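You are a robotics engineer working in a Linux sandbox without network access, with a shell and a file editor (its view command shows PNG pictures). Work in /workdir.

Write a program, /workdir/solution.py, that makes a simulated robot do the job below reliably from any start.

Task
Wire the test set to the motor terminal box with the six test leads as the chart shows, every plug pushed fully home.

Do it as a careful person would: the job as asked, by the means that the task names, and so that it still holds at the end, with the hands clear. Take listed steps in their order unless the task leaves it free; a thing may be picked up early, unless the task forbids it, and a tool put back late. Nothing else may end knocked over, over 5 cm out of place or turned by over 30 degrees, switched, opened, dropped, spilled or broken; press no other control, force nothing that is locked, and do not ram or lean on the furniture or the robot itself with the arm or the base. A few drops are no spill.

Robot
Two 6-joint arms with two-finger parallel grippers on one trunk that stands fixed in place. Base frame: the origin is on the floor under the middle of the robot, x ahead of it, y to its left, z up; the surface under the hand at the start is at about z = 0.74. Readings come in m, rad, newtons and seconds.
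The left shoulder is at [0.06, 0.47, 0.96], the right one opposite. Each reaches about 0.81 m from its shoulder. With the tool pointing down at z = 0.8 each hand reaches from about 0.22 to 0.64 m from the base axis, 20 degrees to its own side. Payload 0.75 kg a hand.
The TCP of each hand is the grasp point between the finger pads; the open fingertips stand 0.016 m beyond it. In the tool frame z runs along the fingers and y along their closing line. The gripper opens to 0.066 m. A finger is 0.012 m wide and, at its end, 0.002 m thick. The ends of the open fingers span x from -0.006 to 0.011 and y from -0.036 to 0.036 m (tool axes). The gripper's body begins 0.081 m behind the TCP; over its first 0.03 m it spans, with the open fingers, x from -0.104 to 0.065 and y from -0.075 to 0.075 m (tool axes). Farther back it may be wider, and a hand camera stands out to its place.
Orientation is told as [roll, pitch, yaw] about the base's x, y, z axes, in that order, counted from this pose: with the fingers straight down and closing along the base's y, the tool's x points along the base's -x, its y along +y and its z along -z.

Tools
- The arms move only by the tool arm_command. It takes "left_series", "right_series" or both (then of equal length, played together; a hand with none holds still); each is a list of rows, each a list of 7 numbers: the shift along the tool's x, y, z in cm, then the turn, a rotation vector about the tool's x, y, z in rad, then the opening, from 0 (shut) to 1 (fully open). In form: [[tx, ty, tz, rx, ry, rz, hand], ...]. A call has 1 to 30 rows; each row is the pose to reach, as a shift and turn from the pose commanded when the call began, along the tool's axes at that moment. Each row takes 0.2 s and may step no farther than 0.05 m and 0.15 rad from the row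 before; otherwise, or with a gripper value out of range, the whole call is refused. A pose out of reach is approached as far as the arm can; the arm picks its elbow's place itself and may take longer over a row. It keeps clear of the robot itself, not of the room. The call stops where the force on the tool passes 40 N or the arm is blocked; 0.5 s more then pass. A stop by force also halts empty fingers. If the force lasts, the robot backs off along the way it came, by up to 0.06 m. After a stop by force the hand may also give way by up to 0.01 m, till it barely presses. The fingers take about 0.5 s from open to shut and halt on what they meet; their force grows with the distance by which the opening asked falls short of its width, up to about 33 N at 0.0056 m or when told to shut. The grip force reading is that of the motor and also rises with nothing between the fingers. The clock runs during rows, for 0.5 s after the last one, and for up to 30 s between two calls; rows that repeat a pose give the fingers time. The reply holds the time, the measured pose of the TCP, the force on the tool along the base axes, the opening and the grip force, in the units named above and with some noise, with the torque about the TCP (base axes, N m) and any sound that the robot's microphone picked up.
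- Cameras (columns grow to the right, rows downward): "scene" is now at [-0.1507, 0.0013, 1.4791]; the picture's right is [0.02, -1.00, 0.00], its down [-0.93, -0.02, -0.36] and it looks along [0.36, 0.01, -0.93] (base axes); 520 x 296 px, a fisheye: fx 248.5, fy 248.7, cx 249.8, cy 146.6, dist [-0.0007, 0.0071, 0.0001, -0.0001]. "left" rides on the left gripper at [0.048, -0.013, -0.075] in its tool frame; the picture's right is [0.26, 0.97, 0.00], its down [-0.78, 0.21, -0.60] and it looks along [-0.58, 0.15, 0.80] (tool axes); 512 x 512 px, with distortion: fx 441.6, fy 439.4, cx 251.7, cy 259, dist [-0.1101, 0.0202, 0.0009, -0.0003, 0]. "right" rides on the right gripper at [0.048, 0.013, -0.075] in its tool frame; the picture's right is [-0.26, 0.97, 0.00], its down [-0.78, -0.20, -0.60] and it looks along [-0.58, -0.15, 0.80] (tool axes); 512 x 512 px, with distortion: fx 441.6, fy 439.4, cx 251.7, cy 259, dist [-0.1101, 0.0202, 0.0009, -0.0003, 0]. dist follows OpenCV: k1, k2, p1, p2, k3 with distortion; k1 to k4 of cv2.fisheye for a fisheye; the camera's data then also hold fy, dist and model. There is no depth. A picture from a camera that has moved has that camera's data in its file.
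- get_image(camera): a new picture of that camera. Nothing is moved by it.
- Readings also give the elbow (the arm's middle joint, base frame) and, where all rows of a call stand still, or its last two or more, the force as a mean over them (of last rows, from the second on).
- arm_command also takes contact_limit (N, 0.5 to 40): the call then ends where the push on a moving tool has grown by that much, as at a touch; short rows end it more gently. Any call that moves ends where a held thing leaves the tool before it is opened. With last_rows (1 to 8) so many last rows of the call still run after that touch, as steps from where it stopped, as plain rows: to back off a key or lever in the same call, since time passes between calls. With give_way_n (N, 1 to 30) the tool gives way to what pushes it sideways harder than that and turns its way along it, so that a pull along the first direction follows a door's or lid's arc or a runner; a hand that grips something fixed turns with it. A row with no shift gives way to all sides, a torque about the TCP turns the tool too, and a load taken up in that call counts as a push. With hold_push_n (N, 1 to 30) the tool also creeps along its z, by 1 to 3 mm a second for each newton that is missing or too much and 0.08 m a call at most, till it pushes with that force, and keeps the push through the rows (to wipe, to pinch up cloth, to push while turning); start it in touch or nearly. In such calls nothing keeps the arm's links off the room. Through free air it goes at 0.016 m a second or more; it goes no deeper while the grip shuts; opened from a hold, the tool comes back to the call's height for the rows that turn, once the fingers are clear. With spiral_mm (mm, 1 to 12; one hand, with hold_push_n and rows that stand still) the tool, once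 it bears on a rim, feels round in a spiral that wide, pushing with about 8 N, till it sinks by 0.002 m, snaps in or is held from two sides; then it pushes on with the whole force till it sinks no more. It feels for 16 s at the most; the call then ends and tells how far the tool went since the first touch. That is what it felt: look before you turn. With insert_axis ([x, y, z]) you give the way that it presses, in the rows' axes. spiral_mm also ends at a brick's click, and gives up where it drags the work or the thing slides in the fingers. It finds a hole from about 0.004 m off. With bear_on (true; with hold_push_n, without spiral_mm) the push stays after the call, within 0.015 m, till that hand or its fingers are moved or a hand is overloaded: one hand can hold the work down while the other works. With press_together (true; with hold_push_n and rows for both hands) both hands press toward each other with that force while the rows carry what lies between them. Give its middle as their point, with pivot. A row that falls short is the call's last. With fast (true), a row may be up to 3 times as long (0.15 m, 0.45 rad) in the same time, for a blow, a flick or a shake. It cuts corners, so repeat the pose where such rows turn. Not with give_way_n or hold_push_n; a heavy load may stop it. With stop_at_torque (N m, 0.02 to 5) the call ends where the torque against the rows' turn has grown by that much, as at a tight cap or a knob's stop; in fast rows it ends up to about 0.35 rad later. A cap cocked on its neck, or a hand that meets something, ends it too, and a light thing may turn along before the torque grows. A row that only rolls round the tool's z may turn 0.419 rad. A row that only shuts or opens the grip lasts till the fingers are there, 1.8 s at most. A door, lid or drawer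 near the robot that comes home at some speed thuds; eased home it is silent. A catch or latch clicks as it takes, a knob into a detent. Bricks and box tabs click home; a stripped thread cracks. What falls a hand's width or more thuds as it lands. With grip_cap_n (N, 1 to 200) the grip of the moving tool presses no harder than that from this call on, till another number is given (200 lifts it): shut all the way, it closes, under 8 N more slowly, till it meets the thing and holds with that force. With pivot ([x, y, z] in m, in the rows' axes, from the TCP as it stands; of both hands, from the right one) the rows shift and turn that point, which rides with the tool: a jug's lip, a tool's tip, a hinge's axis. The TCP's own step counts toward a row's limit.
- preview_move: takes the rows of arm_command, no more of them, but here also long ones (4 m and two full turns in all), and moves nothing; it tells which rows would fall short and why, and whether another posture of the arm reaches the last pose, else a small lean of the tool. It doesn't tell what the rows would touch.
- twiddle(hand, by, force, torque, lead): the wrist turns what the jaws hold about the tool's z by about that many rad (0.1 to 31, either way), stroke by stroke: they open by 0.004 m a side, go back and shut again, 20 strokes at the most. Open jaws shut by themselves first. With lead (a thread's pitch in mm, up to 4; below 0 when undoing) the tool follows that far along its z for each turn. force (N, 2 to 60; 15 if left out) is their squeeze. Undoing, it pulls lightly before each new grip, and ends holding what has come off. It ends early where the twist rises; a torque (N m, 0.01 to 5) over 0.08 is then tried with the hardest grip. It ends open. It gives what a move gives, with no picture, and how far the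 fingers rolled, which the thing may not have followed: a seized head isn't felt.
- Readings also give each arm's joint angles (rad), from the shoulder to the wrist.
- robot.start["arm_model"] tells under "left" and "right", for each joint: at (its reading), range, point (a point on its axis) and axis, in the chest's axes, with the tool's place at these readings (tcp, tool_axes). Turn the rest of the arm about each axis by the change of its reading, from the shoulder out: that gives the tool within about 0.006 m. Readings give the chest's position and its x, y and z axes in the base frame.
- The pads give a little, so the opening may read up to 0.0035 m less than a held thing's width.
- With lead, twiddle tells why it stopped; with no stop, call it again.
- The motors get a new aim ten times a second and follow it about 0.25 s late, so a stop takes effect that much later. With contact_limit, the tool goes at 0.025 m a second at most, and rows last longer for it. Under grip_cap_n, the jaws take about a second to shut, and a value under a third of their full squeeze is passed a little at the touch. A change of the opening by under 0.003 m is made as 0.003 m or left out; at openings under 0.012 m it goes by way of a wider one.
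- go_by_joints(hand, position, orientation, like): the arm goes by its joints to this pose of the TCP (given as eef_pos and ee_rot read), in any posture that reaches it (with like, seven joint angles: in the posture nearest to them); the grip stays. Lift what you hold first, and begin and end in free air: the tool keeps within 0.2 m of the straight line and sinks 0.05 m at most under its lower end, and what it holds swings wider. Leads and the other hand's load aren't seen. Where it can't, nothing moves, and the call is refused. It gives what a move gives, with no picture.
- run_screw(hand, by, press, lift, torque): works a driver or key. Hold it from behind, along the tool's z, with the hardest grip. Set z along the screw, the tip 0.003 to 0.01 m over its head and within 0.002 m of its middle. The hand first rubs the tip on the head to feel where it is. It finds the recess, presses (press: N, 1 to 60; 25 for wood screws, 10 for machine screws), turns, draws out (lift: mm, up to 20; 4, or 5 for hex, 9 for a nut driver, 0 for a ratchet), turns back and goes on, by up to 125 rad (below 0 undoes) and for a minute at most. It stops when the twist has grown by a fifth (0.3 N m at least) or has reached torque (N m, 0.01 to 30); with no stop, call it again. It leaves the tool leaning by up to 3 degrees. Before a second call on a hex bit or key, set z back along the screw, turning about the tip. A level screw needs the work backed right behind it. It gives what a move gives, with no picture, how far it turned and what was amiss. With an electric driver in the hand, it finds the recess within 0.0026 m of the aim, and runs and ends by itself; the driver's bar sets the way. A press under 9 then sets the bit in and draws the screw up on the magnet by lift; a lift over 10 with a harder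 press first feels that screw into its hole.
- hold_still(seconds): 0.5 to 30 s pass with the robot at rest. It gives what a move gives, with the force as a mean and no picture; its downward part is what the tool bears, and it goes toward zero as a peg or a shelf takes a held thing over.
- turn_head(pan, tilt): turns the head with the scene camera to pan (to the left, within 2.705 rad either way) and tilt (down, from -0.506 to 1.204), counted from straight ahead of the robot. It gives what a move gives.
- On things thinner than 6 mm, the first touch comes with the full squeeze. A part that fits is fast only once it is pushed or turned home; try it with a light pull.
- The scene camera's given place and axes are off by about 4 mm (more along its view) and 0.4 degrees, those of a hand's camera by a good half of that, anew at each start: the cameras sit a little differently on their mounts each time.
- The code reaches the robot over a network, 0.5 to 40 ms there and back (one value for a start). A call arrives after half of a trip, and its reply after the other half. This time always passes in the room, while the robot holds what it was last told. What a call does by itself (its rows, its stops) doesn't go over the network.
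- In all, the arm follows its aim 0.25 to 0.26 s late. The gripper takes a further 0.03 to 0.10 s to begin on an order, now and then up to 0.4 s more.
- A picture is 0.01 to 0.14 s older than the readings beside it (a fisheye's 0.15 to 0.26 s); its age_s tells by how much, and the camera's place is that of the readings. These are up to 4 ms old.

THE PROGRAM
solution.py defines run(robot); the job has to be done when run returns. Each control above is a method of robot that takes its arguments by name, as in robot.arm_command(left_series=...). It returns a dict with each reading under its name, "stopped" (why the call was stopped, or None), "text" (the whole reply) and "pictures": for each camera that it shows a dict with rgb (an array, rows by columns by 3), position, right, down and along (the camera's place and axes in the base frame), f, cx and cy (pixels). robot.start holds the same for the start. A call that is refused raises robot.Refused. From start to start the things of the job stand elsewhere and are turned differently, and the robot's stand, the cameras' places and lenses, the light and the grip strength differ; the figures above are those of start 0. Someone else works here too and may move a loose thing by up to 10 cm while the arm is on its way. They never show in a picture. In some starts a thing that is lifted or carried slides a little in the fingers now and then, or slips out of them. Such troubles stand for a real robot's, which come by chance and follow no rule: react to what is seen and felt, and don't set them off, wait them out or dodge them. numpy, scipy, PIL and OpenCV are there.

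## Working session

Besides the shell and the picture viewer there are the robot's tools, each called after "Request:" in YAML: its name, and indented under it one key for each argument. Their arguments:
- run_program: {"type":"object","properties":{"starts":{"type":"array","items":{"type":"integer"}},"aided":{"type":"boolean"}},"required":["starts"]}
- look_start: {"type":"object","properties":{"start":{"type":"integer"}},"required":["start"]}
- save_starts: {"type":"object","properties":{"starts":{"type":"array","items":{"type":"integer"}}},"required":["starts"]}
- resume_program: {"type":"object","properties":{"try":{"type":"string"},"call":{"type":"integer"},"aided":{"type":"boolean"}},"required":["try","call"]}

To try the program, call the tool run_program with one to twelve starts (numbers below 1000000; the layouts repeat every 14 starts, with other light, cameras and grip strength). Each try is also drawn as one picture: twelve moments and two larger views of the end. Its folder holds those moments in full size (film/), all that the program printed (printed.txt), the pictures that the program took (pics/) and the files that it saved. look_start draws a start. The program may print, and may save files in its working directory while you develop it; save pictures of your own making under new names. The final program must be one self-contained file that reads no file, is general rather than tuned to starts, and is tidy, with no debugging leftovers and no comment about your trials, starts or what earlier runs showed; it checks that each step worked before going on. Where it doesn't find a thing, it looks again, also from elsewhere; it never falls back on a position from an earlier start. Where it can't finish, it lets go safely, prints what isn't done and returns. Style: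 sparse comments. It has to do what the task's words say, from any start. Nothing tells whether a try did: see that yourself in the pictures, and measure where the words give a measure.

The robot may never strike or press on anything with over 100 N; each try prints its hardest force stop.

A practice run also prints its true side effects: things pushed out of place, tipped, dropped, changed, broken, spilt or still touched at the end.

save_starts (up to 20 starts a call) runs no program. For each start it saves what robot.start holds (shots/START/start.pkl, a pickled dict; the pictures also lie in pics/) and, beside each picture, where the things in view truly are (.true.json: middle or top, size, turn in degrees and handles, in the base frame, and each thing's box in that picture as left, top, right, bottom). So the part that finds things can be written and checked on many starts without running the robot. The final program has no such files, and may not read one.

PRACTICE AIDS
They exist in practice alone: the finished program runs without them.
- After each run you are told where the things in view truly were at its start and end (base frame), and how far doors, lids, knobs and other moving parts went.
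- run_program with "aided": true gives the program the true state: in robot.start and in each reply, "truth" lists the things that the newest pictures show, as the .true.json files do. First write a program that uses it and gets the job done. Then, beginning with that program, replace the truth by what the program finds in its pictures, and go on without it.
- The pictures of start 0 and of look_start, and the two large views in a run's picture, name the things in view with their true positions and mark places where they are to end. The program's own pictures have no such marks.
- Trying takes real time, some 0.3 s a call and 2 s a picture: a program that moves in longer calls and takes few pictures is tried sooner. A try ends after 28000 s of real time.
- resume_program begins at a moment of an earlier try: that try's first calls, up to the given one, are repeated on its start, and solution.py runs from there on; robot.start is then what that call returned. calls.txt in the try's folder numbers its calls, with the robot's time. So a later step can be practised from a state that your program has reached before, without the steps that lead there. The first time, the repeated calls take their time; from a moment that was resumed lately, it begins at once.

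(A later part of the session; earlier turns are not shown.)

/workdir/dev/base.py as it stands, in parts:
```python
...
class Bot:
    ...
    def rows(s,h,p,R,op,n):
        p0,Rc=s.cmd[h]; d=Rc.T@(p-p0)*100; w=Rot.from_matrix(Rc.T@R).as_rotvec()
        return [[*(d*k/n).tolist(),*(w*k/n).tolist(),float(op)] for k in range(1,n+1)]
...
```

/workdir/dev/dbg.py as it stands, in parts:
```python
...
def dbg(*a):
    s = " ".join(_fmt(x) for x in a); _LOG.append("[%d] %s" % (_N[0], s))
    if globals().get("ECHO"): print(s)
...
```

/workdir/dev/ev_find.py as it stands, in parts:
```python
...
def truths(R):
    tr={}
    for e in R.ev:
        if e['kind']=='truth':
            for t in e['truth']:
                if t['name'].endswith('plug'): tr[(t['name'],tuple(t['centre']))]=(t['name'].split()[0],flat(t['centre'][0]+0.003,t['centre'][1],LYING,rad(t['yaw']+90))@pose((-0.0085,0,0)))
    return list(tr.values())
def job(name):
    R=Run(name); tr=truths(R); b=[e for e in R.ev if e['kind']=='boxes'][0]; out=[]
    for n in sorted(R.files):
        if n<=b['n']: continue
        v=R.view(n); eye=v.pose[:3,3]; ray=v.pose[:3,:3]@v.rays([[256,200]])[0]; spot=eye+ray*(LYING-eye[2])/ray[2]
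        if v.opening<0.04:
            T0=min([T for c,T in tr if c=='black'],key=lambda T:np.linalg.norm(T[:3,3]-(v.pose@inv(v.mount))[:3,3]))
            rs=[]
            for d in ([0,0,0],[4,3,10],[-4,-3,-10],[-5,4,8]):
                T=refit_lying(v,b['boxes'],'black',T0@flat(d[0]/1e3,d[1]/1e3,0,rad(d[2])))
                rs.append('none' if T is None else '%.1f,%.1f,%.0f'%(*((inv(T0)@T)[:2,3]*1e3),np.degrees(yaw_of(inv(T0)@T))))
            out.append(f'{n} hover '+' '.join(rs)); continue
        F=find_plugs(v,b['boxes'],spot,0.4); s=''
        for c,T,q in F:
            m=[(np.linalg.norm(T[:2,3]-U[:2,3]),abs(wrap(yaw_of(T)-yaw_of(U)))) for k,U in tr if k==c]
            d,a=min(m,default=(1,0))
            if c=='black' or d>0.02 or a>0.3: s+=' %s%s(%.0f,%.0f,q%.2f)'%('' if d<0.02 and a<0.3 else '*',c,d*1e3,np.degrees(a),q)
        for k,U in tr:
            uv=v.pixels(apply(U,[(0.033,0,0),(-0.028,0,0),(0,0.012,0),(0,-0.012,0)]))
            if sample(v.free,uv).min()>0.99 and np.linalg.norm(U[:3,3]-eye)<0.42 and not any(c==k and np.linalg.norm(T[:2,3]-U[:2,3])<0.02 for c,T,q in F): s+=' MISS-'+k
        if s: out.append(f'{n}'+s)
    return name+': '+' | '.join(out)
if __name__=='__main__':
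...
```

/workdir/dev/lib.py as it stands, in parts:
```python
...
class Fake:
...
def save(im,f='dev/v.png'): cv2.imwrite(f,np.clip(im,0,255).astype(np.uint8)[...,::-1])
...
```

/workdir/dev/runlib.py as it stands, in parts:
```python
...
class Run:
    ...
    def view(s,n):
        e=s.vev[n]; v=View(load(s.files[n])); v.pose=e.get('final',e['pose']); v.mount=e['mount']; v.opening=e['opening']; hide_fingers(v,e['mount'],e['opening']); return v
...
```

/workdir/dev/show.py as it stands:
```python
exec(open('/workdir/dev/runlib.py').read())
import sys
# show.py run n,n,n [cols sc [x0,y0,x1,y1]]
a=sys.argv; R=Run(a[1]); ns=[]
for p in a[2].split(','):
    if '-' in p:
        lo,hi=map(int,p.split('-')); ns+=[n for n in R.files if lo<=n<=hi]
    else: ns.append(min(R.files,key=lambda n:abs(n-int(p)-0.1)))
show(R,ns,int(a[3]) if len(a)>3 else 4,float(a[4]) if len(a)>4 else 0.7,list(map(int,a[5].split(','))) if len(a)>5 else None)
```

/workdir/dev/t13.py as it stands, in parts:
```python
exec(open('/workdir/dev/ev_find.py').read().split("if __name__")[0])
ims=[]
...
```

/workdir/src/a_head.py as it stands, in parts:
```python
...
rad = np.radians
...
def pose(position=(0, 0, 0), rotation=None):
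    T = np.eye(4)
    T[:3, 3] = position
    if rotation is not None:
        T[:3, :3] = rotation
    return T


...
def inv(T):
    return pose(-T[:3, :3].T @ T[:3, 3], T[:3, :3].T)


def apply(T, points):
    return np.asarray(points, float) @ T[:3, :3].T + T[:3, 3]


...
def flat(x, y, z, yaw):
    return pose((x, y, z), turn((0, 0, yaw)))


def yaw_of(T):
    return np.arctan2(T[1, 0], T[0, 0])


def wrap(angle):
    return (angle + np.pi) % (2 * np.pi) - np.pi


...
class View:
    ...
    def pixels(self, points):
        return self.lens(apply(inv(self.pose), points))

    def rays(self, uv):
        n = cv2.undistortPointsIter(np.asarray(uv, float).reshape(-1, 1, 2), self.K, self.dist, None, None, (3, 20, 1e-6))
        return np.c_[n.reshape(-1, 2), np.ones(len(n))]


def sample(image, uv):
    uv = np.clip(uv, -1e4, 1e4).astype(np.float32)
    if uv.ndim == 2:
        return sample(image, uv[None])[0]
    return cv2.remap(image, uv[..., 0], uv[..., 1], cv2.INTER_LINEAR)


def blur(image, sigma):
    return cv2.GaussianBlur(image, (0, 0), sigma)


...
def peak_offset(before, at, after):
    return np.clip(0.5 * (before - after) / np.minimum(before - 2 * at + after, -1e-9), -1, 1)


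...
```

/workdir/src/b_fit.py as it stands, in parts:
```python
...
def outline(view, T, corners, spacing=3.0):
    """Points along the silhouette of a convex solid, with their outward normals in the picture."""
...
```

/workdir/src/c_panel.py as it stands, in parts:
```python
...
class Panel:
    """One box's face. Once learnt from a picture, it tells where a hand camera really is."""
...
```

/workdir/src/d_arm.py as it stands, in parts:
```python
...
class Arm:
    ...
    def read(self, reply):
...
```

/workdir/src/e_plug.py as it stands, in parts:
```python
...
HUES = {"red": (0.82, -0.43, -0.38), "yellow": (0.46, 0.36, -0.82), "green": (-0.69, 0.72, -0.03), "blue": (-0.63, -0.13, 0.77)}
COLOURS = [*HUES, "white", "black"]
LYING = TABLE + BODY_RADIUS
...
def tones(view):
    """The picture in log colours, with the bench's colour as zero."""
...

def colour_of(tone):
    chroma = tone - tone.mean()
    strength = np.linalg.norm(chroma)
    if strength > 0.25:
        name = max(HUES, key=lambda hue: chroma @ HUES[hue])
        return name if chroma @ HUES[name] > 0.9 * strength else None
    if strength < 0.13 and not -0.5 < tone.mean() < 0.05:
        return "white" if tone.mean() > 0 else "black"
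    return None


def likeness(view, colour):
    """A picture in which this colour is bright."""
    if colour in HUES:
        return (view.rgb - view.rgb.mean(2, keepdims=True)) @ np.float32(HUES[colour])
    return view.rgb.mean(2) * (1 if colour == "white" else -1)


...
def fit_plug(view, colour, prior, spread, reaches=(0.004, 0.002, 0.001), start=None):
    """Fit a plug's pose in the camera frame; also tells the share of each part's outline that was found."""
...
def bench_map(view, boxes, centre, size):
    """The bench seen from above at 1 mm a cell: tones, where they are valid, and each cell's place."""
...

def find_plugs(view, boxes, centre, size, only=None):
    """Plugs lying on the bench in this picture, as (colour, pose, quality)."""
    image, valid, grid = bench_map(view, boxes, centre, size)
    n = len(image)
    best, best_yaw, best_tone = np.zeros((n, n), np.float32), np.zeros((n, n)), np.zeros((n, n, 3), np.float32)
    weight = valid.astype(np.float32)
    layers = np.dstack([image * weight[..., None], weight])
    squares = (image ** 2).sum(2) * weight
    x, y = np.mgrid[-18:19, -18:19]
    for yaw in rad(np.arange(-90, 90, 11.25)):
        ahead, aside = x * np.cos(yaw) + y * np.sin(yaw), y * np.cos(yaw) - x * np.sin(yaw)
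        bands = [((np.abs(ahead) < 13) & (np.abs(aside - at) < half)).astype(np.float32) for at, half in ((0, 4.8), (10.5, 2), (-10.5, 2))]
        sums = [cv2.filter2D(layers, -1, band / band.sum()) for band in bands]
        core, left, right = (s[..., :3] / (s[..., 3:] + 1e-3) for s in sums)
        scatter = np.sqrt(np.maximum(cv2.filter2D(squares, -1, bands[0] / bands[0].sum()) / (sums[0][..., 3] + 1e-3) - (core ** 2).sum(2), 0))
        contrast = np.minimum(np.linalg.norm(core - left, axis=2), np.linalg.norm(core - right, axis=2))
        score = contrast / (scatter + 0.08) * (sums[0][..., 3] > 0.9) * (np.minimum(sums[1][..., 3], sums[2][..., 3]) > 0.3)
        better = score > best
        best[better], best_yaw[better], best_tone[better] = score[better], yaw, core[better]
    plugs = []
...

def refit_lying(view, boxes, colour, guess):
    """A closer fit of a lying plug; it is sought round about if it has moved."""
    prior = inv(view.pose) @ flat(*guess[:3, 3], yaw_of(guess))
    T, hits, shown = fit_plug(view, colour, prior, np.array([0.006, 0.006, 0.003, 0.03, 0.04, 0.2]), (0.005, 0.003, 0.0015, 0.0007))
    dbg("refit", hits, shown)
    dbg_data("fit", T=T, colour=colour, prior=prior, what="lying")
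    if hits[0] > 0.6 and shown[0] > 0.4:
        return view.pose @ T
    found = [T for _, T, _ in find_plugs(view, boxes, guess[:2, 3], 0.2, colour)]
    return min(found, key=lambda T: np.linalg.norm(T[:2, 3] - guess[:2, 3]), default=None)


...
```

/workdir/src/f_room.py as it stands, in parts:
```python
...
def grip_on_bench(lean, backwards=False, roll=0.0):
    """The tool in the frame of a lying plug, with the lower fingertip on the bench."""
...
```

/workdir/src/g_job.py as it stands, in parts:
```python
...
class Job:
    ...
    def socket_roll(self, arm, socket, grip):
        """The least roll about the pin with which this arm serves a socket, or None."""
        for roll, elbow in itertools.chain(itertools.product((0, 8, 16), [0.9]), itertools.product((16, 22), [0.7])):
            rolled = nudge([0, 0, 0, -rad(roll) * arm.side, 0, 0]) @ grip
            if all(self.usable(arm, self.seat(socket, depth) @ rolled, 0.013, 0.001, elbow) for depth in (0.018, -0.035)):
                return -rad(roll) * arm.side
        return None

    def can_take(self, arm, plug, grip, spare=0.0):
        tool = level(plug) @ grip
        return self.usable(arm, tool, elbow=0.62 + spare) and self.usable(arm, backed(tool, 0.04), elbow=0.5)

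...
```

View /workdir/dev/v.png

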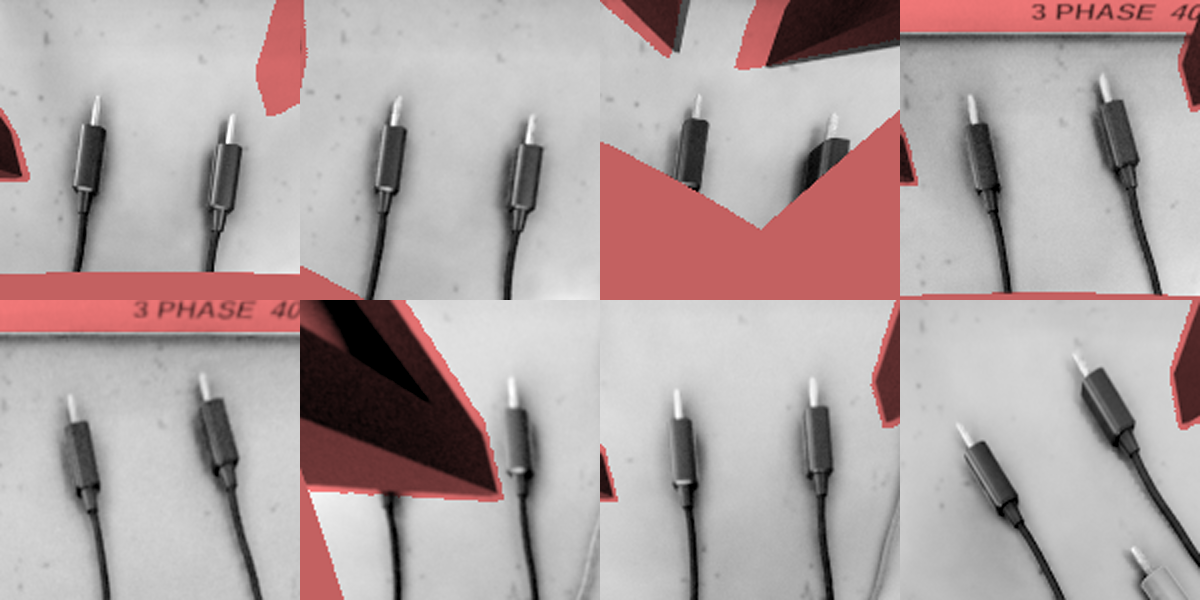

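```bash
cd /workdir && python - <<'E'
s=open('/workdir/src/e_plug.py').read()
a=s.index("def colour_of(tone):"); b=s.index("def likeness(view")
s=s[:a]+'''def share_of(colour, image):
    """How much of this colour each of these tones has; the bench and other colours have none."""
    chroma = image - image.mean(-1, keepdims=True)
    strength = np.linalg.norm(chroma, axis=-1) + 1e-6
    if colour in HUES:
        return strength * np.exp(8 * (chroma @ np.float32(HUES[colour]) / strength - 1))
    return (image.mean(-1) * (1 if colour == "white" else -1)).clip(-0.4, 0.9) * np.exp(-(strength / 0.22) ** 2)


'''+s[b:]
a=s.index("def find_plugs("); b=s.index("def refit_lying")
s=s[:a]+'''def plug_stamp(colour, yaw):
    """A lying plug from above at 2 mm a cell, the patch round it, and its body."""
    x, y = np.mgrid[-47:47, -47:47] + 0.5
    ahead, aside = x * np.cos(yaw) + y * np.sin(yaw), np.abs(y * np.cos(yaw) - x * np.sin(yaw))
    body = (np.abs(ahead) < 16.5) & (aside < 6.6)
    tail = (ahead < 0) & (aside < np.interp(ahead, (-28.5, -16), (2, 4.2)))
    pin = (ahead > 16.5) & (ahead < 33) & (aside < 1.8)
    layers = np.dstack([(body | tail) + pin * {"black": -0.6, "white": 0.7}.get(colour, 0), (np.abs(ahead - 0) < 41) & (aside < 13), body])
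    return cv2.resize(layers.astype(np.float32), (47, 47), interpolation=cv2.INTER_AREA).transpose(2, 0, 1)


def find_plugs(view, boxes, centre, size, colour):
    """Plugs of this colour that lie on the bench in this picture, as (quality, pose), the best first."""
    image, valid, grid = bench_map(view, boxes, centre, size)
    shown, shares = (blur(layer.astype(np.float32), 0.8)[::2, ::2] for layer in (valid, share_of(colour, image) * valid))
    squares, yaws, scores = shares ** 2 / (shown + 1e-3), rad(np.arange(0, 360, 7.5)), []
    for yaw in yaws:
        stamp, patch, body = plug_stamp(colour, yaw)
        n, s, ss, m, mm, sm, core = (cv2.filter2D(layer, -1, kernel, borderType=cv2.BORDER_CONSTANT) for layer, kernel in (
            (shown, patch), (shown, patch * stamp), (shown, patch * stamp ** 2), (shares, patch), (squares, patch),
            (shares, patch * stamp), (shown, body / body.sum())))
        n = n + 1e-3
        together, spread = sm - s * m / n, np.maximum(ss - s * s / n, 1)
        strong = together / spread > {"white": 0.1, "black": 0.35}.get(colour, 0.25)
        scores.append(together / np.sqrt(spread * np.maximum(mm - m * m / n, 1e-3)) * strong * (core > 0.9) * (n / patch.sum()).clip(0, 1) ** 0.4)
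    scores, plugs = np.array(scores), []
    best = scores.max(0)
    for r, c in np.argwhere((best == cv2.dilate(best, np.ones((11, 11), np.uint8))) & (best > 0.5)):
        k = scores[:, r, c].argmax()
        yaw = yaws[k] + yaws[1] * peak_offset(*scores[np.arange(k - 1, k + 2) % len(yaws), r, c])
        dbg("cand", colour, grid[2 * r, 2 * c], np.degrees(yaw), best[r, c], scores[k - len(yaws) // 2, r, c])
        plugs.append((float(best[r, c]), flat(*grid[2 * r, 2 * c], yaw)))
    return sorted(plugs, key=lambda plug: -plug[0])


'''+s[b:]
s=s.replace("np.abs(ahead - 0)","np.abs(ahead)")
s=s.replace("found = [T for _, T, _ in find_plugs(view, boxes, guess[:2, 3], 0.2, colour)]","found = [T for _, T in find_plugs(view, boxes, guess[:2, 3], 0.2, colour)]")
open('/workdir/src/e_plug.py','w').write(s)
s=open('/workdir/dev/ev_find.py').read()
s=s.replace("F=find_plugs(v,b['boxes'],spot,0.4); s=''","F=[(c,T,q) for c in COLOURS for q,T in find_plugs(v,b['boxes'],spot,0.4,c)]; s=''")
s=s.replace("if c=='black' or d>0.02 or a>0.3: s+=","if d<0.02 and a<0.3: good.setdefault(c,[]).append(round(q,2))\n            elif d<0.05 or abs(T[1,3])<0.3 or c in ('black','white','red','yellow'): s+=")
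s=s.replace("out=[]\n","out=[]; good={}\n").replace("' | '.join(out)","' | '.join(out)+'\\n    '+str({c:sorted(g) for c,g in good.items()})")
s=s.replace("        if v.opening<0.04:\n","        if v.opening<0.04:\n            continue\n")
open('/workdir/dev/ev_find.py','w').write(s)
E
time OMP_NUM_THREADS=1 python dev/ev_find.py
```

```text
011_start15: 26 *blue(24,2,q0.80) *white(359,4,q0.61) *white(125,7,q0.60) *white(128,20,q0.58) *white(341,167,q0.55) | 28 *white(218,130,q0.59) *white(64,19,q0.53) *white(94,13,q0.52) | 30 *red(28,2,q0.60) *red(77,168,q0.53) *white(167,6,q0.59) *white(155,38,q0.56) *white(67,157,q0.56) *white(93,136,q0.51) | 32 *red(109,174,q0.56) *red(72,179,q0.55) *red(67,178,q0.50) *white(290,10,q0.55) *white(174,31,q0.54) *white(113,150,q0.50) *black(259,34,q0.68) *black(96,13,q0.65) *black(96,169,q0.59) MISS-white | 35 *red(42,2,q0.58) *red(96,174,q0.56) *red(70,176,q0.56) *yellow(93,166,q0.57) *yellow(73,178,q0.53) *yellow(23,8,q0.52) *yellow(65,21,q0.52) *white(151,101,q0.55) *black(98,170,q0.63) *black(121,169,q0.62) *black(103,180,q0.57) | 37 *yellow(116,159,q0.56) *yellow(88,174,q0.55) *yellow(69,21,q0.54) *white(543,75,q0.64) *white(545,6,q0.55) *white(337,155,q0.51) *black(142,176,q0.66) *black(109,4,q0.55) | 39 *yellow(35,5,q0.58) *yellow(92,175,q0.57) *white(544,8,q0.67) *white(666,90,q0.65) *white(404,169,q0.56) *white(450,16,q0.52) | 41 *green(11,144,q0.56) *white(810,75,q0.57) *white(794,94,q0.57) *white(612,171,q0.54) *white(552,93,q0.53) | 43 *white(195,105,q0.53) *black(65,180,q0.52) | 45 *yellow(90,167,q0.53) *white(128,26,q0.56) *white(174,33,q0.55) *white(342,9,q0.54) *white(388,5,q0.51) *black(85,176,q0.59) *black(135,173,q0.51) *black(83,172,q0.50) *black(110,173,q0.50)
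    {'blue': [0.56, 0.91, 0.94], 'white': [0.5, 0.8, 0.82], 'red': [0.6, 0.74, 0.85, 0.95, 0.96], 'black': [0.72, 0.75, 0.76, 0.77, 0.77, 0.77, 0.79, 0.86], 'yellow': [0.54, 0.75, 0.82, 0.9, 0.94, 0.96], 'green': [0.87, 0.89, 0.9, 0.91]}
011_start16: 30 *white(112,19,q0.64) *white(162,153,q0.59) *white(357,31,q0.56) | 32 *white(22,3,q0.56) | 34 *red(36,7,q0.56) *red(86,164,q0.53) *white(158,24,q0.60) *white(130,136,q0.52) | 36 *red(97,178,q0.55) *red(72,180,q0.51) *red(86,175,q0.51) *white(313,16,q0.56) *white(195,147,q0.52) *black(40,5,q0.69) *black(147,168,q0.65) *black(334,39,q0.58) | 39 *red(32,0,q0.62) *red(90,180,q0.55) *red(84,179,q0.53) *yellow(20,2,q0.66) *yellow(133,172,q0.56) *yellow(90,8,q0.51) *white(461,19,q0.59) *black(150,176,q0.65) *black(84,177,q0.62) *black(77,175,q0.61) | 41 *yellow(139,172,q0.58) *yellow(123,164,q0.56) *yellow(68,178,q0.51) *yellow(112,8,q0.51) *yellow(85,8,q0.50) *green(29,1,q0.54) *black(36,4,q0.66) *black(90,177,q0.63) *black(88,173,q0.59) *black(68,178,q0.55) | 43 *yellow(8,18,q0.75) *yellow(124,164,q0.56) *yellow(88,13,q0.54) | 47 *red(48,8,q0.56) *red(73,170,q0.54) *yellow(51,8,q0.57) *yellow(114,173,q0.55) *white(410,114,q0.51) *black(142,174,q0.62) *black(65,176,q0.60) *black(62,178,q0.57) | 49 *yellow(187,163,q0.54) *yellow(99,179,q0.54) *yellow(165,22,q0.53) *yellow(151,15,q0.53) *yellow(109,172,q0.51) *white(372,46,q0.57) *black(82,175,q0.62) *black(66,176,q0.58) *black(146,169,q0.58)
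    {'blue': [0.83, 0.89, 0.92, 0.92], 'white': [0.81, 0.81, 0.82], 'red': [0.59, 0.84, 0.92, 0.93, 0.93], 'yellow': [0.74, 0.92, 0.93, 0.94], 'black': [0.76, 0.78, 0.78, 0.78, 0.8, 0.82, 0.82], 'green': [0.91, 0.91, 0.93]}
011_start17: 26 *blue(73,179,q0.58) *blue(161,16,q0.55) *blue(183,172,q0.52) *white(111,17,q0.67) *white(303,163,q0.65) | 28 *red(102,21,q0.57) *red(145,159,q0.56) *blue(162,174,q0.53) *blue(182,172,q0.52) *blue(90,174,q0.50) *white(110,17,q0.60) *white(159,12,q0.55) *white(168,167,q0.53) | 30 *red(150,161,q0.56) *red(135,170,q0.51) *red(122,178,q0.51) *red(75,12,q0.51) *blue(174,177,q0.59) *blue(85,14,q0.54) *white(39,19,q0.57) *white(57,174,q0.56) *white(256,14,q0.55) *black(122,161,q0.65) *black(74,8,q0.64) *black(141,172,q0.59) | 33 *red(136,170,q0.52) *red(122,178,q0.51) *yellow(189,164,q0.57) *yellow(60,7,q0.57) *yellow(165,21,q0.54) *yellow(148,174,q0.52) *yellow(72,180,q0.51) *yellow(110,171,q0.50) *white(336,42,q0.65) *white(359,41,q0.51) *black(137,172,q0.66) *black(89,179,q0.66) *black(129,151,q0.57) | 35 *yellow(129,173,q0.57) *yellow(182,164,q0.56) *yellow(74,180,q0.53) *yellow(163,22,q0.52) *white(319,49,q0.54) *black(69,178,q0.58) | 37 *yellow(15,48,q0.56) | 39 *green(43,2,q0.50) *white(746,64,q0.61) *white(601,13,q0.58) | 41 *yellow(24,10,q0.58) *yellow(155,174,q0.54) *yellow(113,173,q0.53) *white(372,68,q0.53) *black(123,152,q0.63) *black(99,172,q0.62) | 43 *yellow(150,13,q0.53) *yellow(108,173,q0.51) *yellow(67,180,q0.51) *yellow(145,165,q0.50) *yellow(176,171,q0.50) *yellow(72,6,q0.50) *white(336,49,q0.68) *white(358,51,q0.52) *white(321,47,q0.51) *black(84,176,q0.65) *black(86,172,q0.63) *black(130,147,q0.56)
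    {'blue': [0.86, 0.87, 0.87, 0.9], 'red': [0.83, 0.89, 0.92, 0.92], 'white': [0.82, 0.84, 0.85], 'yellow': [0.79, 0.92, 0.93, 0.94, 0.94, 0.95], 'black': [0.76, 0.78, 0.78, 0.81, 0.81, 0.84, 0.87], 'green': [0.81, 0.9, 0.93, 0.94]}
011_start18: 34 *white(46,42,q0.65) *white(96,138,q0.62) *white(198,20,q0.50) | 36 *red(170,178,q0.57) *red(67,2,q0.56) *red(115,174,q0.56) *red(72,9,q0.55) *red(117,4,q0.50) *blue(46,2,q0.54) *white(132,144,q0.63) *white(145,145,q0.59) *black(336,52,q0.52) | 38 *red(125,174,q0.56) *red(181,178,q0.56) *red(115,4,q0.51) *red(68,176,q0.50) *white(148,0,q0.65) *white(366,114,q0.62) *white(108,138,q0.53) *white(319,128,q0.51) *black(122,152,q0.54) | 40 *red(70,175,q0.57) *white(195,175,q0.60) *white(496,80,q0.58) *white(463,93,q0.53) *black(141,152,q0.64) *black(77,14,q0.62) *black(69,179,q0.58) *black(130,166,q0.54) | 43 *yellow(85,178,q0.50) *white(465,72,q0.73) *white(512,66,q0.58) *white(564,90,q0.58) *white(628,42,q0.58) *white(596,84,q0.57) *black(35,1,q0.67) *black(94,171,q0.63) *black(130,166,q0.58) | 45 *yellow(81,176,q0.55) *white(599,63,q0.69) *white(483,103,q0.67) *white(516,71,q0.67) *white(454,101,q0.58) *white(477,67,q0.56) *white(677,72,q0.54) | 47 *green(63,176,q0.51) *white(654,63,q0.72) *white(597,59,q0.57) | 51 *white(292,126,q0.51) *white(393,60,q0.51) *black(132,160,q0.61) *black(88,179,q0.60) *black(63,179,q0.56) | 53 *red(7,59,q0.59) *white(285,62,q0.56) *white(254,50,q0.55) *black(85,171,q0.64) *black(87,174,q0.59) *black(127,156,q0.56)
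    {'blue': [0.85, 0.9, 0.92], 'white': [0.73, 0.81, 0.82, 0.82], 'red': [0.83, 0.92, 0.96], 'yellow': [0.68, 0.69, 0.72, 0.75, 0.81, 0.89, 0.93, 0.96], 'black': [0.75, 0.8, 0.81, 0.85, 0.86, 0.87, 0.88], 'green': [0.75, 0.86, 0.94, 0.94]}
011_start22: 28 *white(312,17,q0.58) | 30 *blue(135,173,q0.55) *blue(96,13,q0.53) *white(417,142,q0.66) *white(183,13,q0.54) | 32 *red(113,164,q0.51) *blue(130,175,q0.54) *white(120,12,q0.52) *white(240,175,q0.51) *white(267,180,q0.50) | 34 *red(151,164,q0.55) *red(140,173,q0.53) *red(78,7,q0.50) *white(48,2,q0.64) *white(40,178,q0.54) *white(137,31,q0.52) *white(147,20,q0.51) *black(52,3,q0.69) *black(105,179,q0.64) *black(76,180,q0.54) | 37 *red(5,17,q0.74) *red(133,175,q0.54) *red(103,10,q0.53) *red(129,173,q0.53) *yellow(5,20,q0.59) *white(230,81,q0.51) *white(51,1,q0.50) *black(99,172,q0.64) *black(116,176,q0.55) *black(78,180,q0.53) | 39 *white(335,11,q0.64) *white(261,28,q0.60) *white(309,49,q0.53) *white(362,14,q0.52) *white(153,90,q0.51) *black(59,5,q0.67) *black(98,172,q0.64) | 41 *green(31,0,q0.69) *white(262,35,q0.70) *white(298,36,q0.69) *white(413,22,q0.58) | 43 *green(6,25,q0.69) *white(614,80,q0.66) *white(473,22,q0.55) | 45 *red(94,173,q0.51) *black(107,168,q0.63) | 47 *red(31,1,q0.63) *red(71,175,q0.50) *white(245,13,q0.57) *black(68,180,q0.55) *black(94,180,q0.53) *black(110,166,q0.52)
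    {'blue': [0.66, 0.79, 0.89, 0.9, 0.9], 'red': [0.91, 0.93, 0.93], 'white': [0.72, 0.81, 0.85, 0.89], 'black': [0.6, 0.7, 0.71, 0.78, 0.78, 0.8, 0.8], 'yellow': [0.72, 0.82, 0.83, 0.84, 0.95, 0.95], 'green': [0.93, 0.94]}
011_start25: 32 *blue(37,1,q0.60) *blue(81,177,q0.55) *white(178,43,q0.67) *white(248,109,q0.65) *white(170,137,q0.59) | 34 *blue(70,180,q0.55) | 36 *red(110,171,q0.56) *red(92,176,q0.54) *red(69,7,q0.50) *blue(84,170,q0.55) *white(284,43,q0.54) *black(71,7,q0.66) *black(116,166,q0.65) *black(122,175,q0.64) | 39 *red(114,164,q0.57) *red(66,1,q0.55) *red(113,179,q0.54) *yellow(45,6,q0.57) *yellow(95,178,q0.55) *yellow(155,174,q0.54) *white(509,122,q0.57) *white(394,33,q0.54) *black(95,168,q0.68) *black(135,175,q0.66) *black(126,159,q0.51) | 41 *yellow(129,166,q0.56) *yellow(140,174,q0.56) *yellow(61,175,q0.51) *white(418,25,q0.56) *white(397,33,q0.56) *black(89,168,q0.71) *black(106,175,q0.70) *black(53,5,q0.65) | 43 *yellow(135,168,q0.58) *yellow(85,11,q0.56) *white(660,8,q0.60) *white(721,4,q0.58) *black(10,34,q0.58) | 45 *white(659,7,q0.59) *white(882,108,q0.58) | 47 *yellow(60,11,q0.55) *yellow(122,178,q0.54) *yellow(109,169,q0.51) *white(536,125,q0.54) *white(502,45,q0.51) *white(398,33,q0.50) *black(93,174,q0.66) *black(117,151,q0.63) *black(64,175,q0.59) | 49 *yellow(145,174,q0.57) *yellow(149,170,q0.53) *yellow(70,177,q0.51) *yellow(82,11,q0.51) *white(487,29,q0.55) *white(393,37,q0.54) *white(550,10,q0.54) *white(419,24,q0.54) *white(518,41,q0.52) *black(94,168,q0.69) *black(78,175,q0.66)
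    {'blue': [0.92, 0.93, 0.94, 0.95], 'white': [0.72, 0.78, 0.83, 0.87], 'red': [0.9, 0.92, 0.94, 0.95], 'yellow': [0.77, 0.9, 0.91, 0.92, 0.92, 0.92], 'black': [0.76, 0.77, 0.77, 0.78, 0.78, 0.84, 0.84], 'green': [0.86, 0.88, 0.93, 0.94]}
real	1m48.531s
user	3m33.476s
sys	0m0.893s
```

```bash
cd /workdir && python - <<'E'
s=open('/workdir/src/e_plug.py').read()
a=s.index("def find_plugs("); b=s.index("def refit_lying")
s=s[:a]+'''def stands_out(shares, origin, T):
    """By how much the weakest part of a plug's body, and its boot, differ from the bench beside them."""
    def strip(ahead, aside):
        points = apply(T, np.c_[np.linspace(*ahead, 8), np.full(8, aside), np.zeros(8)] / 1000)
        return np.median(sample(shares, (points - origin)[:, 1::-1] * 1000))

    beside = [strip((-14, 14), aside) for aside in (-11, 11)]
    body = min(strip(half, aside) for half in ((-13, 0), (0, 13)) for aside in (-4, 4)) - np.mean(beside)
    return min(body, 1.5 * (strip((-28, -19), 0) - min(strip((-28, -19), aside) for aside in (-8, 8))), 2 * (body - abs(beside[0] - beside[1]) / 2))


def find_plugs(view, boxes, centre, size, colour):
    """Plugs of this colour that lie on the bench in this picture, as (quality, pose), the best first."""
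    image, valid, grid = bench_map(view, boxes, centre, size)
    fine, least = (share_of(colour, image) * valid).astype(np.float32), {"white": 0.08, "black": 0.25}.get(colour, 0.25)
    if cv2.erode(fine, np.ones((5, 5))).max() < least:
        return []
    shown, shares = (blur(layer.astype(np.float32), 0.8)[::2, ::2] for layer in (valid, fine))
    squares, yaws, scores = shares ** 2 / (shown + 1e-3), rad(np.arange(0, 360, 7.5)), []
    for yaw in yaws:
        stamp, patch, body = plug_stamp(colour, yaw)
        n, s, ss, m, mm, sm, core = (cv2.filter2D(layer, -1, kernel, borderType=cv2.BORDER_CONSTANT) for layer, kernel in (
            (shown, patch), (shown, patch * stamp), (shown, patch * stamp ** 2), (shares, patch), (squares, patch),
            (shares, patch * stamp), (shown, body / body.sum())))
        n = n + 1e-3
        together, spread = sm - s * m / n, np.maximum(ss - s * s / n, 1)
        score = together / np.sqrt(spread * np.maximum(mm - m * m / n, 1e-3)) * (n / patch.sum()).clip(0, 1) ** 0.4
        scores.append(score * (together > least * spread) * (core > 0.9))
    scores, plugs = np.array(scores), []
    best = scores.max(0)
    for r, c in np.argwhere((best == cv2.dilate(best, np.ones((11, 11), np.uint8))) & (best > 0.58)):
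        k = scores[:, r, c].argmax()
        T = flat(*grid[2 * r, 2 * c], yaws[k] + yaws[1] * peak_offset(*scores[np.arange(k - 1, k + 2) % len(yaws), r, c]))
        contrast = stands_out(fine, grid[0, 0], T)
        dbg("cand", colour, T[:3, 3], np.degrees(yaw_of(T)), best[r, c], contrast)
        if contrast > least:
            plugs.append((float(best[r, c]), T))
    return sorted(plugs, key=lambda plug: -plug[0])


'''+s[b:]
open('/workdir/src/e_plug.py','w').write(s)
s=open('/workdir/dev/ev_find.py').read()
s=s.replace("{c:sorted(g) for c,g in good.items()}","{c:(len(g),min(g)) for c,g in good.items()}")
open('/workdir/dev/ev_find.py','w').write(s)
E
time OMP_NUM_THREADS=1 python dev/ev_find.py | cut -c1-700
```

```text
011_start15: 26 *blue(24,2,q0.80) *white(359,4,q0.61) | 30 *white(167,6,q0.59) *white(134,23,q0.58) | 32 *black(96,168,q0.59) MISS-white | 35 *black(98,170,q0.63) | 37 *white(541,78,q0.64) | 39 *white(544,8,q0.67) *white(668,94,q0.65)
    {'blue': (2, 0.91), 'white': (2, 0.8), 'red': (3, 0.74), 'yellow': (5, 0.75), 'black': (7, 0.75), 'green': (4, 0.87)}
011_start16: 30 *white(354,31,q0.66) *white(112,19,q0.64) *white(162,153,q0.59) | 34 *white(158,24,q0.60) | 36 *black(40,5,q0.69) *black(147,168,q0.65) *black(334,37,q0.58) | 39 *black(150,176,q0.65) MISS-black MISS-black | 41 *black(36,4,q0.66) | 47 *black(142,174,q0.62) MISS-black | 49 MISS-black
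    {'blue': (4, 0.83), 'white': (3, 0.81), 'red': (4, 0.84), 'yellow': (4, 0.74), 'black': (3, 0.78), 'green': (3, 0.91)}
011_start17: 26 *white(111,17,q0.67) | 28 *white(110,17,q0.60) | 30 *black(122,161,q0.65) | 35 *white(492,98,q0.68) | 39 *white(746,64,q0.61) | 41 *black(123,152,q0.63) | 43 *white(336,49,q0.68)
    {'blue': (4, 0.86), 'white': (3, 0.82), 'red': (3, 0.89), 'yellow': (6, 0.79), 'black': (7, 0.76), 'green': (4, 0.81)}
011_start18: 34 *white(46,42,q0.65) *white(96,138,q0.62) | 36 *white(132,144,q0.63) | 38 *white(148,0,q0.65) *white(366,119,q0.62) | 40 *black(141,152,q0.64) | 43 *white(465,72,q0.73) | 45 *white(599,63,q0.69) *white(516,71,q0.67) *white(514,115,q0.60) | 47 *white(654,63,q0.72) | 51 *black(132,160,q0.61) MISS-black
    {'blue': (3, 0.85), 'white': (4, 0.73), 'red': (3, 0.83), 'yellow': (4, 0.72), 'black': (6, 0.75), 'green': (4, 0.75)}
011_start22: 30 *white(417,142,q0.66) | 34 *white(48,2,q0.64) *black(105,179,q0.64) | 37 *red(5,17,q0.74) | 39 *black(59,7,q0.67) MISS-yellow | 41 *white(262,35,q0.70) *white(298,36,q0.69) MISS-yellow | 43 *white(614,84,q0.66) | 45 *black(107,168,q0.63) MISS-black | 47 MISS-black
    {'blue': (4, 0.79), 'red': (3, 0.91), 'white': (4, 0.72), 'black': (5, 0.6), 'yellow': (3, 0.83), 'green': (2, 0.93)}
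011_start25: 32 *white(178,47,q0.69) *white(170,137,q0.59) | 36 *black(116,166,q0.65) | 39 *black(135,175,q0.66) | 41 *white(633,44,q0.65) *black(89,170,q0.71) *black(106,175,q0.70) | 43 *white(660,7,q0.60) | 45 *white(659,7,q0.59)
    {'blue': (4, 0.92), 'white': (4, 0.72), 'red': (4, 0.9), 'yellow': (6, 0.77), 'black': (7, 0.76), 'green': (4, 0.86)}
real	1m13.426s
user	2m20.210s
sys	0m1.560s
```

```bash
cd /workdir && cat > dev/t14.py <<'E'
exec(open('/workdir/dev/ev_find.py').read().split("def job")[0])
def stands_out(*a): return 9
def job(name):
    R=Run(name); tr=truths(R); b=[e for e in R.ev if e['kind']=='boxes'][0]; rows=[]
    for n in sorted(R.files):
        if n<=b['n']: continue
        v=R.view(n); eye=v.pose[:3,3]; ray=v.pose[:3,:3]@v.rays([[256,200]])[0]; spot=eye+ray*(LYING-eye[2])/ray[2]
        if v.opening<0.04: continue
        for c in ('black','white'):
            for q,T in find_plugs(v,b['boxes'],spot,0.4,c):
                d,a=min([(np.linalg.norm(T[:2,3]-U[:2,3]),abs(wrap(yaw_of(T)-yaw_of(U)))) for k,U in tr if k==c],default=(1,0))
                im=share_of(c,tones(v)).astype(np.float32)
                def strip(ah,asd): return np.median(sample(im,v.pixels(apply(T,np.c_[np.linspace(*ah,8),np.full(8,asd),np.zeros(8)]/1000))))
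                pin=min(strip((20,30),k) for k in (-2,-1,0,1,2))-min(strip((20,30),k) for k in (-7,7))
                stub=max(strip((-42,-28),k) for k in (-2,-1,0,1,2))-max(strip((-42,-28),k) for k in (-7,7))
                F,hits,shown=fit_plug(v,c,inv(v.pose)@T,np.array([0.002,0.002,0.002,0.01,0.02,0.1]),(0.003,0.0015,0.001))
                rows.append((c=='black',d<0.02 and a<0.3,q,pin,stub,*hits))
    return rows
with Pool(2) as p: rows=np.array(sum(p.map(job,['011_start%d'%k for k in (15,16,17,18,22,25)]),[]),float)
np.save('dev/rows.npy',rows)
for blk in (1,0):
    for ok in (1,0):
        r=rows[(rows[:,0]==blk)&(rows[:,1]==ok)][:,2:]; print('black' if blk else 'white',ok,len(r)); print(np.percentile(r,[0,5,15,50,85,95,100] ,axis=0).round(2).T)
E
OMP_NUM_THREADS=1 python dev/t14.py
```

```text
black 1 43
[[ 0.6   0.71  0.76  0.78  0.84  0.87  0.88]
 [-0.51 -0.41 -0.39 -0.28 -0.17 -0.14  0.45]
 [ 0.    0.48  0.55  0.65  0.74  0.77  0.82]
 [ 0.16  0.41  0.6   0.82  1.    1.    1.  ]
 [ 0.    0.56  0.65  0.84  0.98  1.    1.  ]
 [ 0.15  0.36  0.5   0.69  0.95  1.    1.  ]]
black 0 72
[[ 0.58  0.59  0.59  0.63  0.66  0.69  0.71]
 [-0.04 -0.02 -0.    0.    0.03  0.26  0.66]
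 [-0.36 -0.05  0.18  0.61  0.79  0.86  0.99]
 [ 0.07  0.17  0.21  0.35  0.5   0.61  0.77]
 [ 0.    0.    0.    0.    0.2   0.58  0.72]
 [ 0.    0.06  0.33  0.62  0.8   0.9   0.97]]
white 1 20
[[ 0.72  0.72  0.77  0.82  0.85  0.87  0.89]
 [-0.18 -0.12 -0.09  0.02  0.08  0.11  0.11]
 [ 0.    0.17  0.3   0.46  0.54  0.56  0.8 ]
 [ 0.99  1.    1.    1.    1.    1.    1.  ]
 [ 0.43  0.44  0.53  0.83  1.    1.    1.  ]
 [ 0.88  0.9   0.92  1.    1.    1.    1.  ]]
white 0 58
[[ 0.58  0.58  0.59  0.63  0.67  0.69  0.73]
 [-0.17 -0.13 -0.01  0.02  0.1   0.22  0.33]
 [-0.27 -0.01  0.    0.04  0.19  0.31  0.45]
 [ 0.    0.    0.    0.25  0.47  0.99  1.  ]
 [ 0.    0.    0.    0.    0.66  0.91  0.97]
 [ 0.    0.    0.    0.08  0.59  0.81  1.  ]]
```

```bash
cd /workdir && python - <<'E'
s=open('/workdir/src/e_plug.py').read()
a=s.index("def stands_out("); b=s.index("def find_plugs")
s=s[:a]+'''def is_plug(view, colour, T):
    """Tells a plug from a cable or a glint: a black one by its bright pin, the others by their outline."""
    if colour == "black":
        strips = [apply(T, np.c_[np.linspace(0.02, 0.03, 8), np.full(8, aside / 1000), np.zeros(8)]) for aside in (-7, -2, -1, 0, 1, 2, 7)]
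        levels = [np.median(sample(tones(view), view.pixels(strip)).mean(1)) for strip in strips]
        return max(levels[1:-1]) > max(levels[0], levels[-1]) + 0.07
    hits = fit_plug(view, colour, inv(view.pose) @ T, np.array([0.002, 0.002, 0.002, 0.01, 0.03, 0.1]), (0.003, 0.0015, 0.001))[1]
    return hits[0] > 0.6 and hits[2] > 0.35


'''+s[b:]
s=s.replace('''        contrast = stands_out(fine, grid[0, 0], T)
        dbg("cand", colour, T[:3, 3], np.degrees(yaw_of(T)), best[r, c], contrast)
        if contrast > least:
''','''        dbg("cand", colour, T[:3, 3], np.degrees(yaw_of(T)), best[r, c])
        if is_plug(view, colour, T):
''').replace("(best > 0.58)","(best > (0.66 if colour == \"white\" else 0.6))")
open('/workdir/src/e_plug.py','w').write(s)
E
OMP_NUM_THREADS=1 python dev/ev_find.py | cut -c1-400; grep -E "^\[(18[4-7]|54[2-5]|61[1-3]|69[6-8])\]" runs/010_start0/log.txt | grep -v "cand\|creep" | cut -c1-260; python dev/show.py 010 184,188,425,539,545,613,696,698 4 0.6
```

```text
011_start15: 26 *blue(24,2,q0.80) | 32 MISS-white
    {'blue': (2, 0.91), 'white': (2, 0.8), 'red': (4, 0.74), 'black': (8, 0.72), 'yellow': (5, 0.75), 'green': (4, 0.87)}
011_start16: 41 MISS-black
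    {'blue': (4, 0.83), 'white': (3, 0.81), 'red': (4, 0.84), 'yellow': (4, 0.74), 'black': (6, 0.76), 'green': (3, 0.91)}
011_start17: 
    {'blue': (4, 0.86), 'white': (3, 0.82), 'red': (3, 0.89), 'yellow': (6, 0.79), 'black': (7, 0.76), 'green': (4, 0.81)}
011_start18: 43 *white(465,72,q0.73) | 45 *white(516,71,q0.67)
    {'blue': (3, 0.85), 'white': (4, 0.73), 'red': (3, 0.83), 'yellow': (5, 0.68), 'black': (7, 0.75), 'green': (4, 0.75)}
011_start22: 41 *green(31,0,q0.69) *white(298,36,q0.69) MISS-yellow
    {'blue': (5, 0.66), 'red': (3, 0.91), 'white': (4, 0.72), 'black': (6, 0.7), 'yellow': (4, 0.83), 'green': (2, 0.93)}
011_start25: 
    {'blue': (4, 0.92), 'white': (4, 0.72), 'red': (4, 0.9), 'yellow': (6, 0.77), 'black': (7, 0.76), 'green': (4, 0.86)}
[184]   mv left [366.1  39.9 810.4] q [1.09, 0.7, 1.42, -0.46, 0.92, 1.36] lag [-14.2 -12.8  19.1] F [ 8.4 -7.8 -4.4] op 0.0238  stops so far: 1
[185]   mv left [377.2  65.2 862.8] q [0.94, 0.66, 1.25, -0.11, 1.23, 0.84] lag [-68.1 -42.7  25. ] F [ 23.4   0.4 -16.4] op 0.0655  stops so far: 1
[186] track True 579 533 0.927 235.9 0.1437 [ 0.7  0.4  0.3 -4.5  2.5 -0.1]
[186] plugs [('red', [377.0, 35.0, 746.0], -35, np.float64(0.97))]
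[186] == hand over red [0.3772 0.0346 0.7465] (1, 1)
[187]   mv left [386.4  55.1 888.7] q [0.95, 0.73, 1.04, -0.12, 1.43, 0.9] lag [-109.4  -83.6   60.1] F [  7.7 -11.1  -0.9] op 0.0655 stopped in row 5 (left hand): the arm was blocked; the commanded pose is now the measured one stops so far: 2 stopped in row 5
[187] !! setback the left hand met something
[542]   mv left [342.8 -45.8 758.5] q [1.22, 1.17, 0.68, -0.48, 1.35, 1.7] lag [ 6.  -5.3 14.5] F [-5.4 13.4  2.8] op 0.0238  stops so far: 7, the hardest at 60 N
[542] landed [-1.3  0.9 -5.8]
[543]   mv left [343.  -46.3 758.5] q [1.22, 1.17, 0.68, -0.48, 1.35, 1.7] lag [ 5.8 -4.8 14.5] F [-3.5  8.   2.8] op 0.0137  stops so far: 7, the hardest at 60 N
[544]   mv left [323.  -52.9 814.1] q [1.26, 1.07, 0.7, -0.48, 1.43, 1.7] lag [  1.2 -11.5  32.4] F [ 1.5 -3.6 -4.2] op 0.0137  stops so far: 7, the hardest at 60 N
[545] track True 452 376 0.8374 159.8 0.1199 [ 0.2 -0.1  0.2 -3.  -0.1 -0.9]
[545] held [ -6.8   0.8   3.5 -15.6  33.7  13.7] [0.3725 0.8182 0.4667] [1. 1. 1.]
[545] !! setback the green plug is no longer seen in the fingers
[611] held [  4.3   0.6  -1.3   4.4 114.2 -46.9] [0.8 1.  0.5] [0.8 1.  1. ]
[612]   mv left [458.2 155.8 818.9] q [0.85, 0.54, 1.8, -1.05, 0.55, 1.62] lag [-0.4 -1.8  7.8] F [ 0.5 -0.8  2.5] op 0.0117  stops so far: 7, the hardest at 60 N
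[613] track True 519 370 0.7212 159.1 0.2412 [ 1.7 -2.5 -3.1  8.4 -0.4  2.5]
[613] held [   4.    -0.3   -3.5   18.5 -106.6   39.8] [0.9 1.  1. ] [0.8 1.  1. ]
[613] !! setback the blue plug sits askew in the fingers
[696] held [-1.5  0.2  1.1 13.2 12.8  2.3] [1.  0.6 1. ] [0.7 1.  1. ]
[697]   mv right [ 452.7 -152.3  817. ] q [0.85, 0.51, 1.81, -0.75, 0.55, 1.39] lag [0.9146 0.6932 0.5194] F [1.2 1.3 2.4] op 0.0117  stops so far: 7, the hardest at 60 N
[698] track True 300 73 0.3802 32.07 0.4358 [   5.4    5.3   -4.3 -110.     2.8   12.1]
[698] track False 300 47 0.1691 10.36 0.4645 [ -2.6  -1.1  -9.4   5.3 -18.2  -3.7]
[698] held [-0.0291  0.0598  0.0038  0.7252 -0.479   0.9508] [1. 1. 1.] [0.7 1.  1. ]
[698] !! setback the panel is hidden
```

View /workdir/dev/v.png

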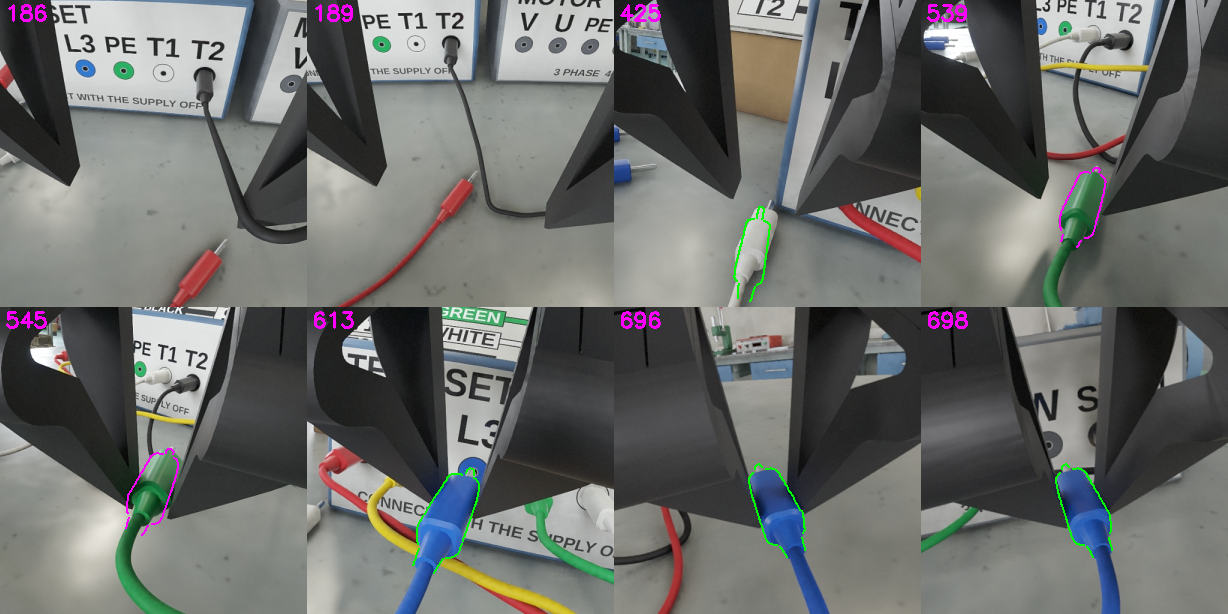

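```bash
cd /workdir && python dev/show.py 010 307,310,366,513,516,600,668,671 4 0.62; cat > dev/t15.py <<'E'
exec(open('/workdir/dev/runlib.py').read())
exec("".join(open('src/g_job.py').read()))
f=Fake(0); J=Job(f); J.panels=[Panel(flat(0.537,0.14,0.795,0)),Panel(flat(0.537,-0.132,0.795,0))]
arm=J.arms[0]
ys=np.arange(0.10,-0.161,-0.02)
print('left arm take; columns y=',ys.round(2))
for x in (0.30,0.33,0.36,0.39,0.42,0.45):
    print(x,end=' ')
    for yaw in (-30,0,20):
        print(''.join(next((str(l//6) for l in (30,24,18,13) if J.can_take(arm,flat(x,y,LYING,rad(yaw)),grip_on_bench(rad(l)))),'.') for y in ys),end='  ')
    print()
for lean in (8,13,18,24,30,35,40):
    g=grip_on_bench(rad(lean)); r=[]
    for y in np.arange(0.36,-0.141,-0.04):
        J.panels[0].pose=flat(0.537,y-0.095,0.795,0); k=J.socket_roll(arm,(0,0),g); r.append('  .' if k is None else '%3d'%-np.degrees(k))
    print(lean,''.join(r))
print('  ',''.join('%3d'%round(y*100) for y in np.arange(0.36,-0.141,-0.04)))
E
python dev/t15.py
```

```text
left arm take; columns y= [ 0.1   0.08  0.06  0.04  0.02 -0.   -0.02 -0.04 -0.06 -0.08 -0.1  -0.12 -0.14 -0.16]
0.3 5555555555555.  5555555555....  555555554.....  
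0.33 555555555555..  5555555555....  55555555......  
0.36 555555555555..  555555555.....  55555554......  
0.39 55555555555...  555555555.....  5555555.......  
0.42 5555555555....  55555555......  555555........  
0.45 555555555.....  5555555.......  55555.........  
8   .  .  .  .  .  .  .  .  .  .  .  .  .
13   0  0  0  0  0  0  0  8 16 22  .  .  .
18   0  0  0  0  0  0  0  0  8 16  .  .  .
24   0  0  0  0  0  0  0  0  8 16 22  .  .
30   .  0  0  0  0  0  0  0  0 16 16  .  .
35   .  0  0  0  0  0  0  0  0  8 16  .  .
40   .  .  .  0  0  0  0  0  0  8 16  .  .
    36 32 28 24 20 16 12  8  4  0 -4 -8-12
```

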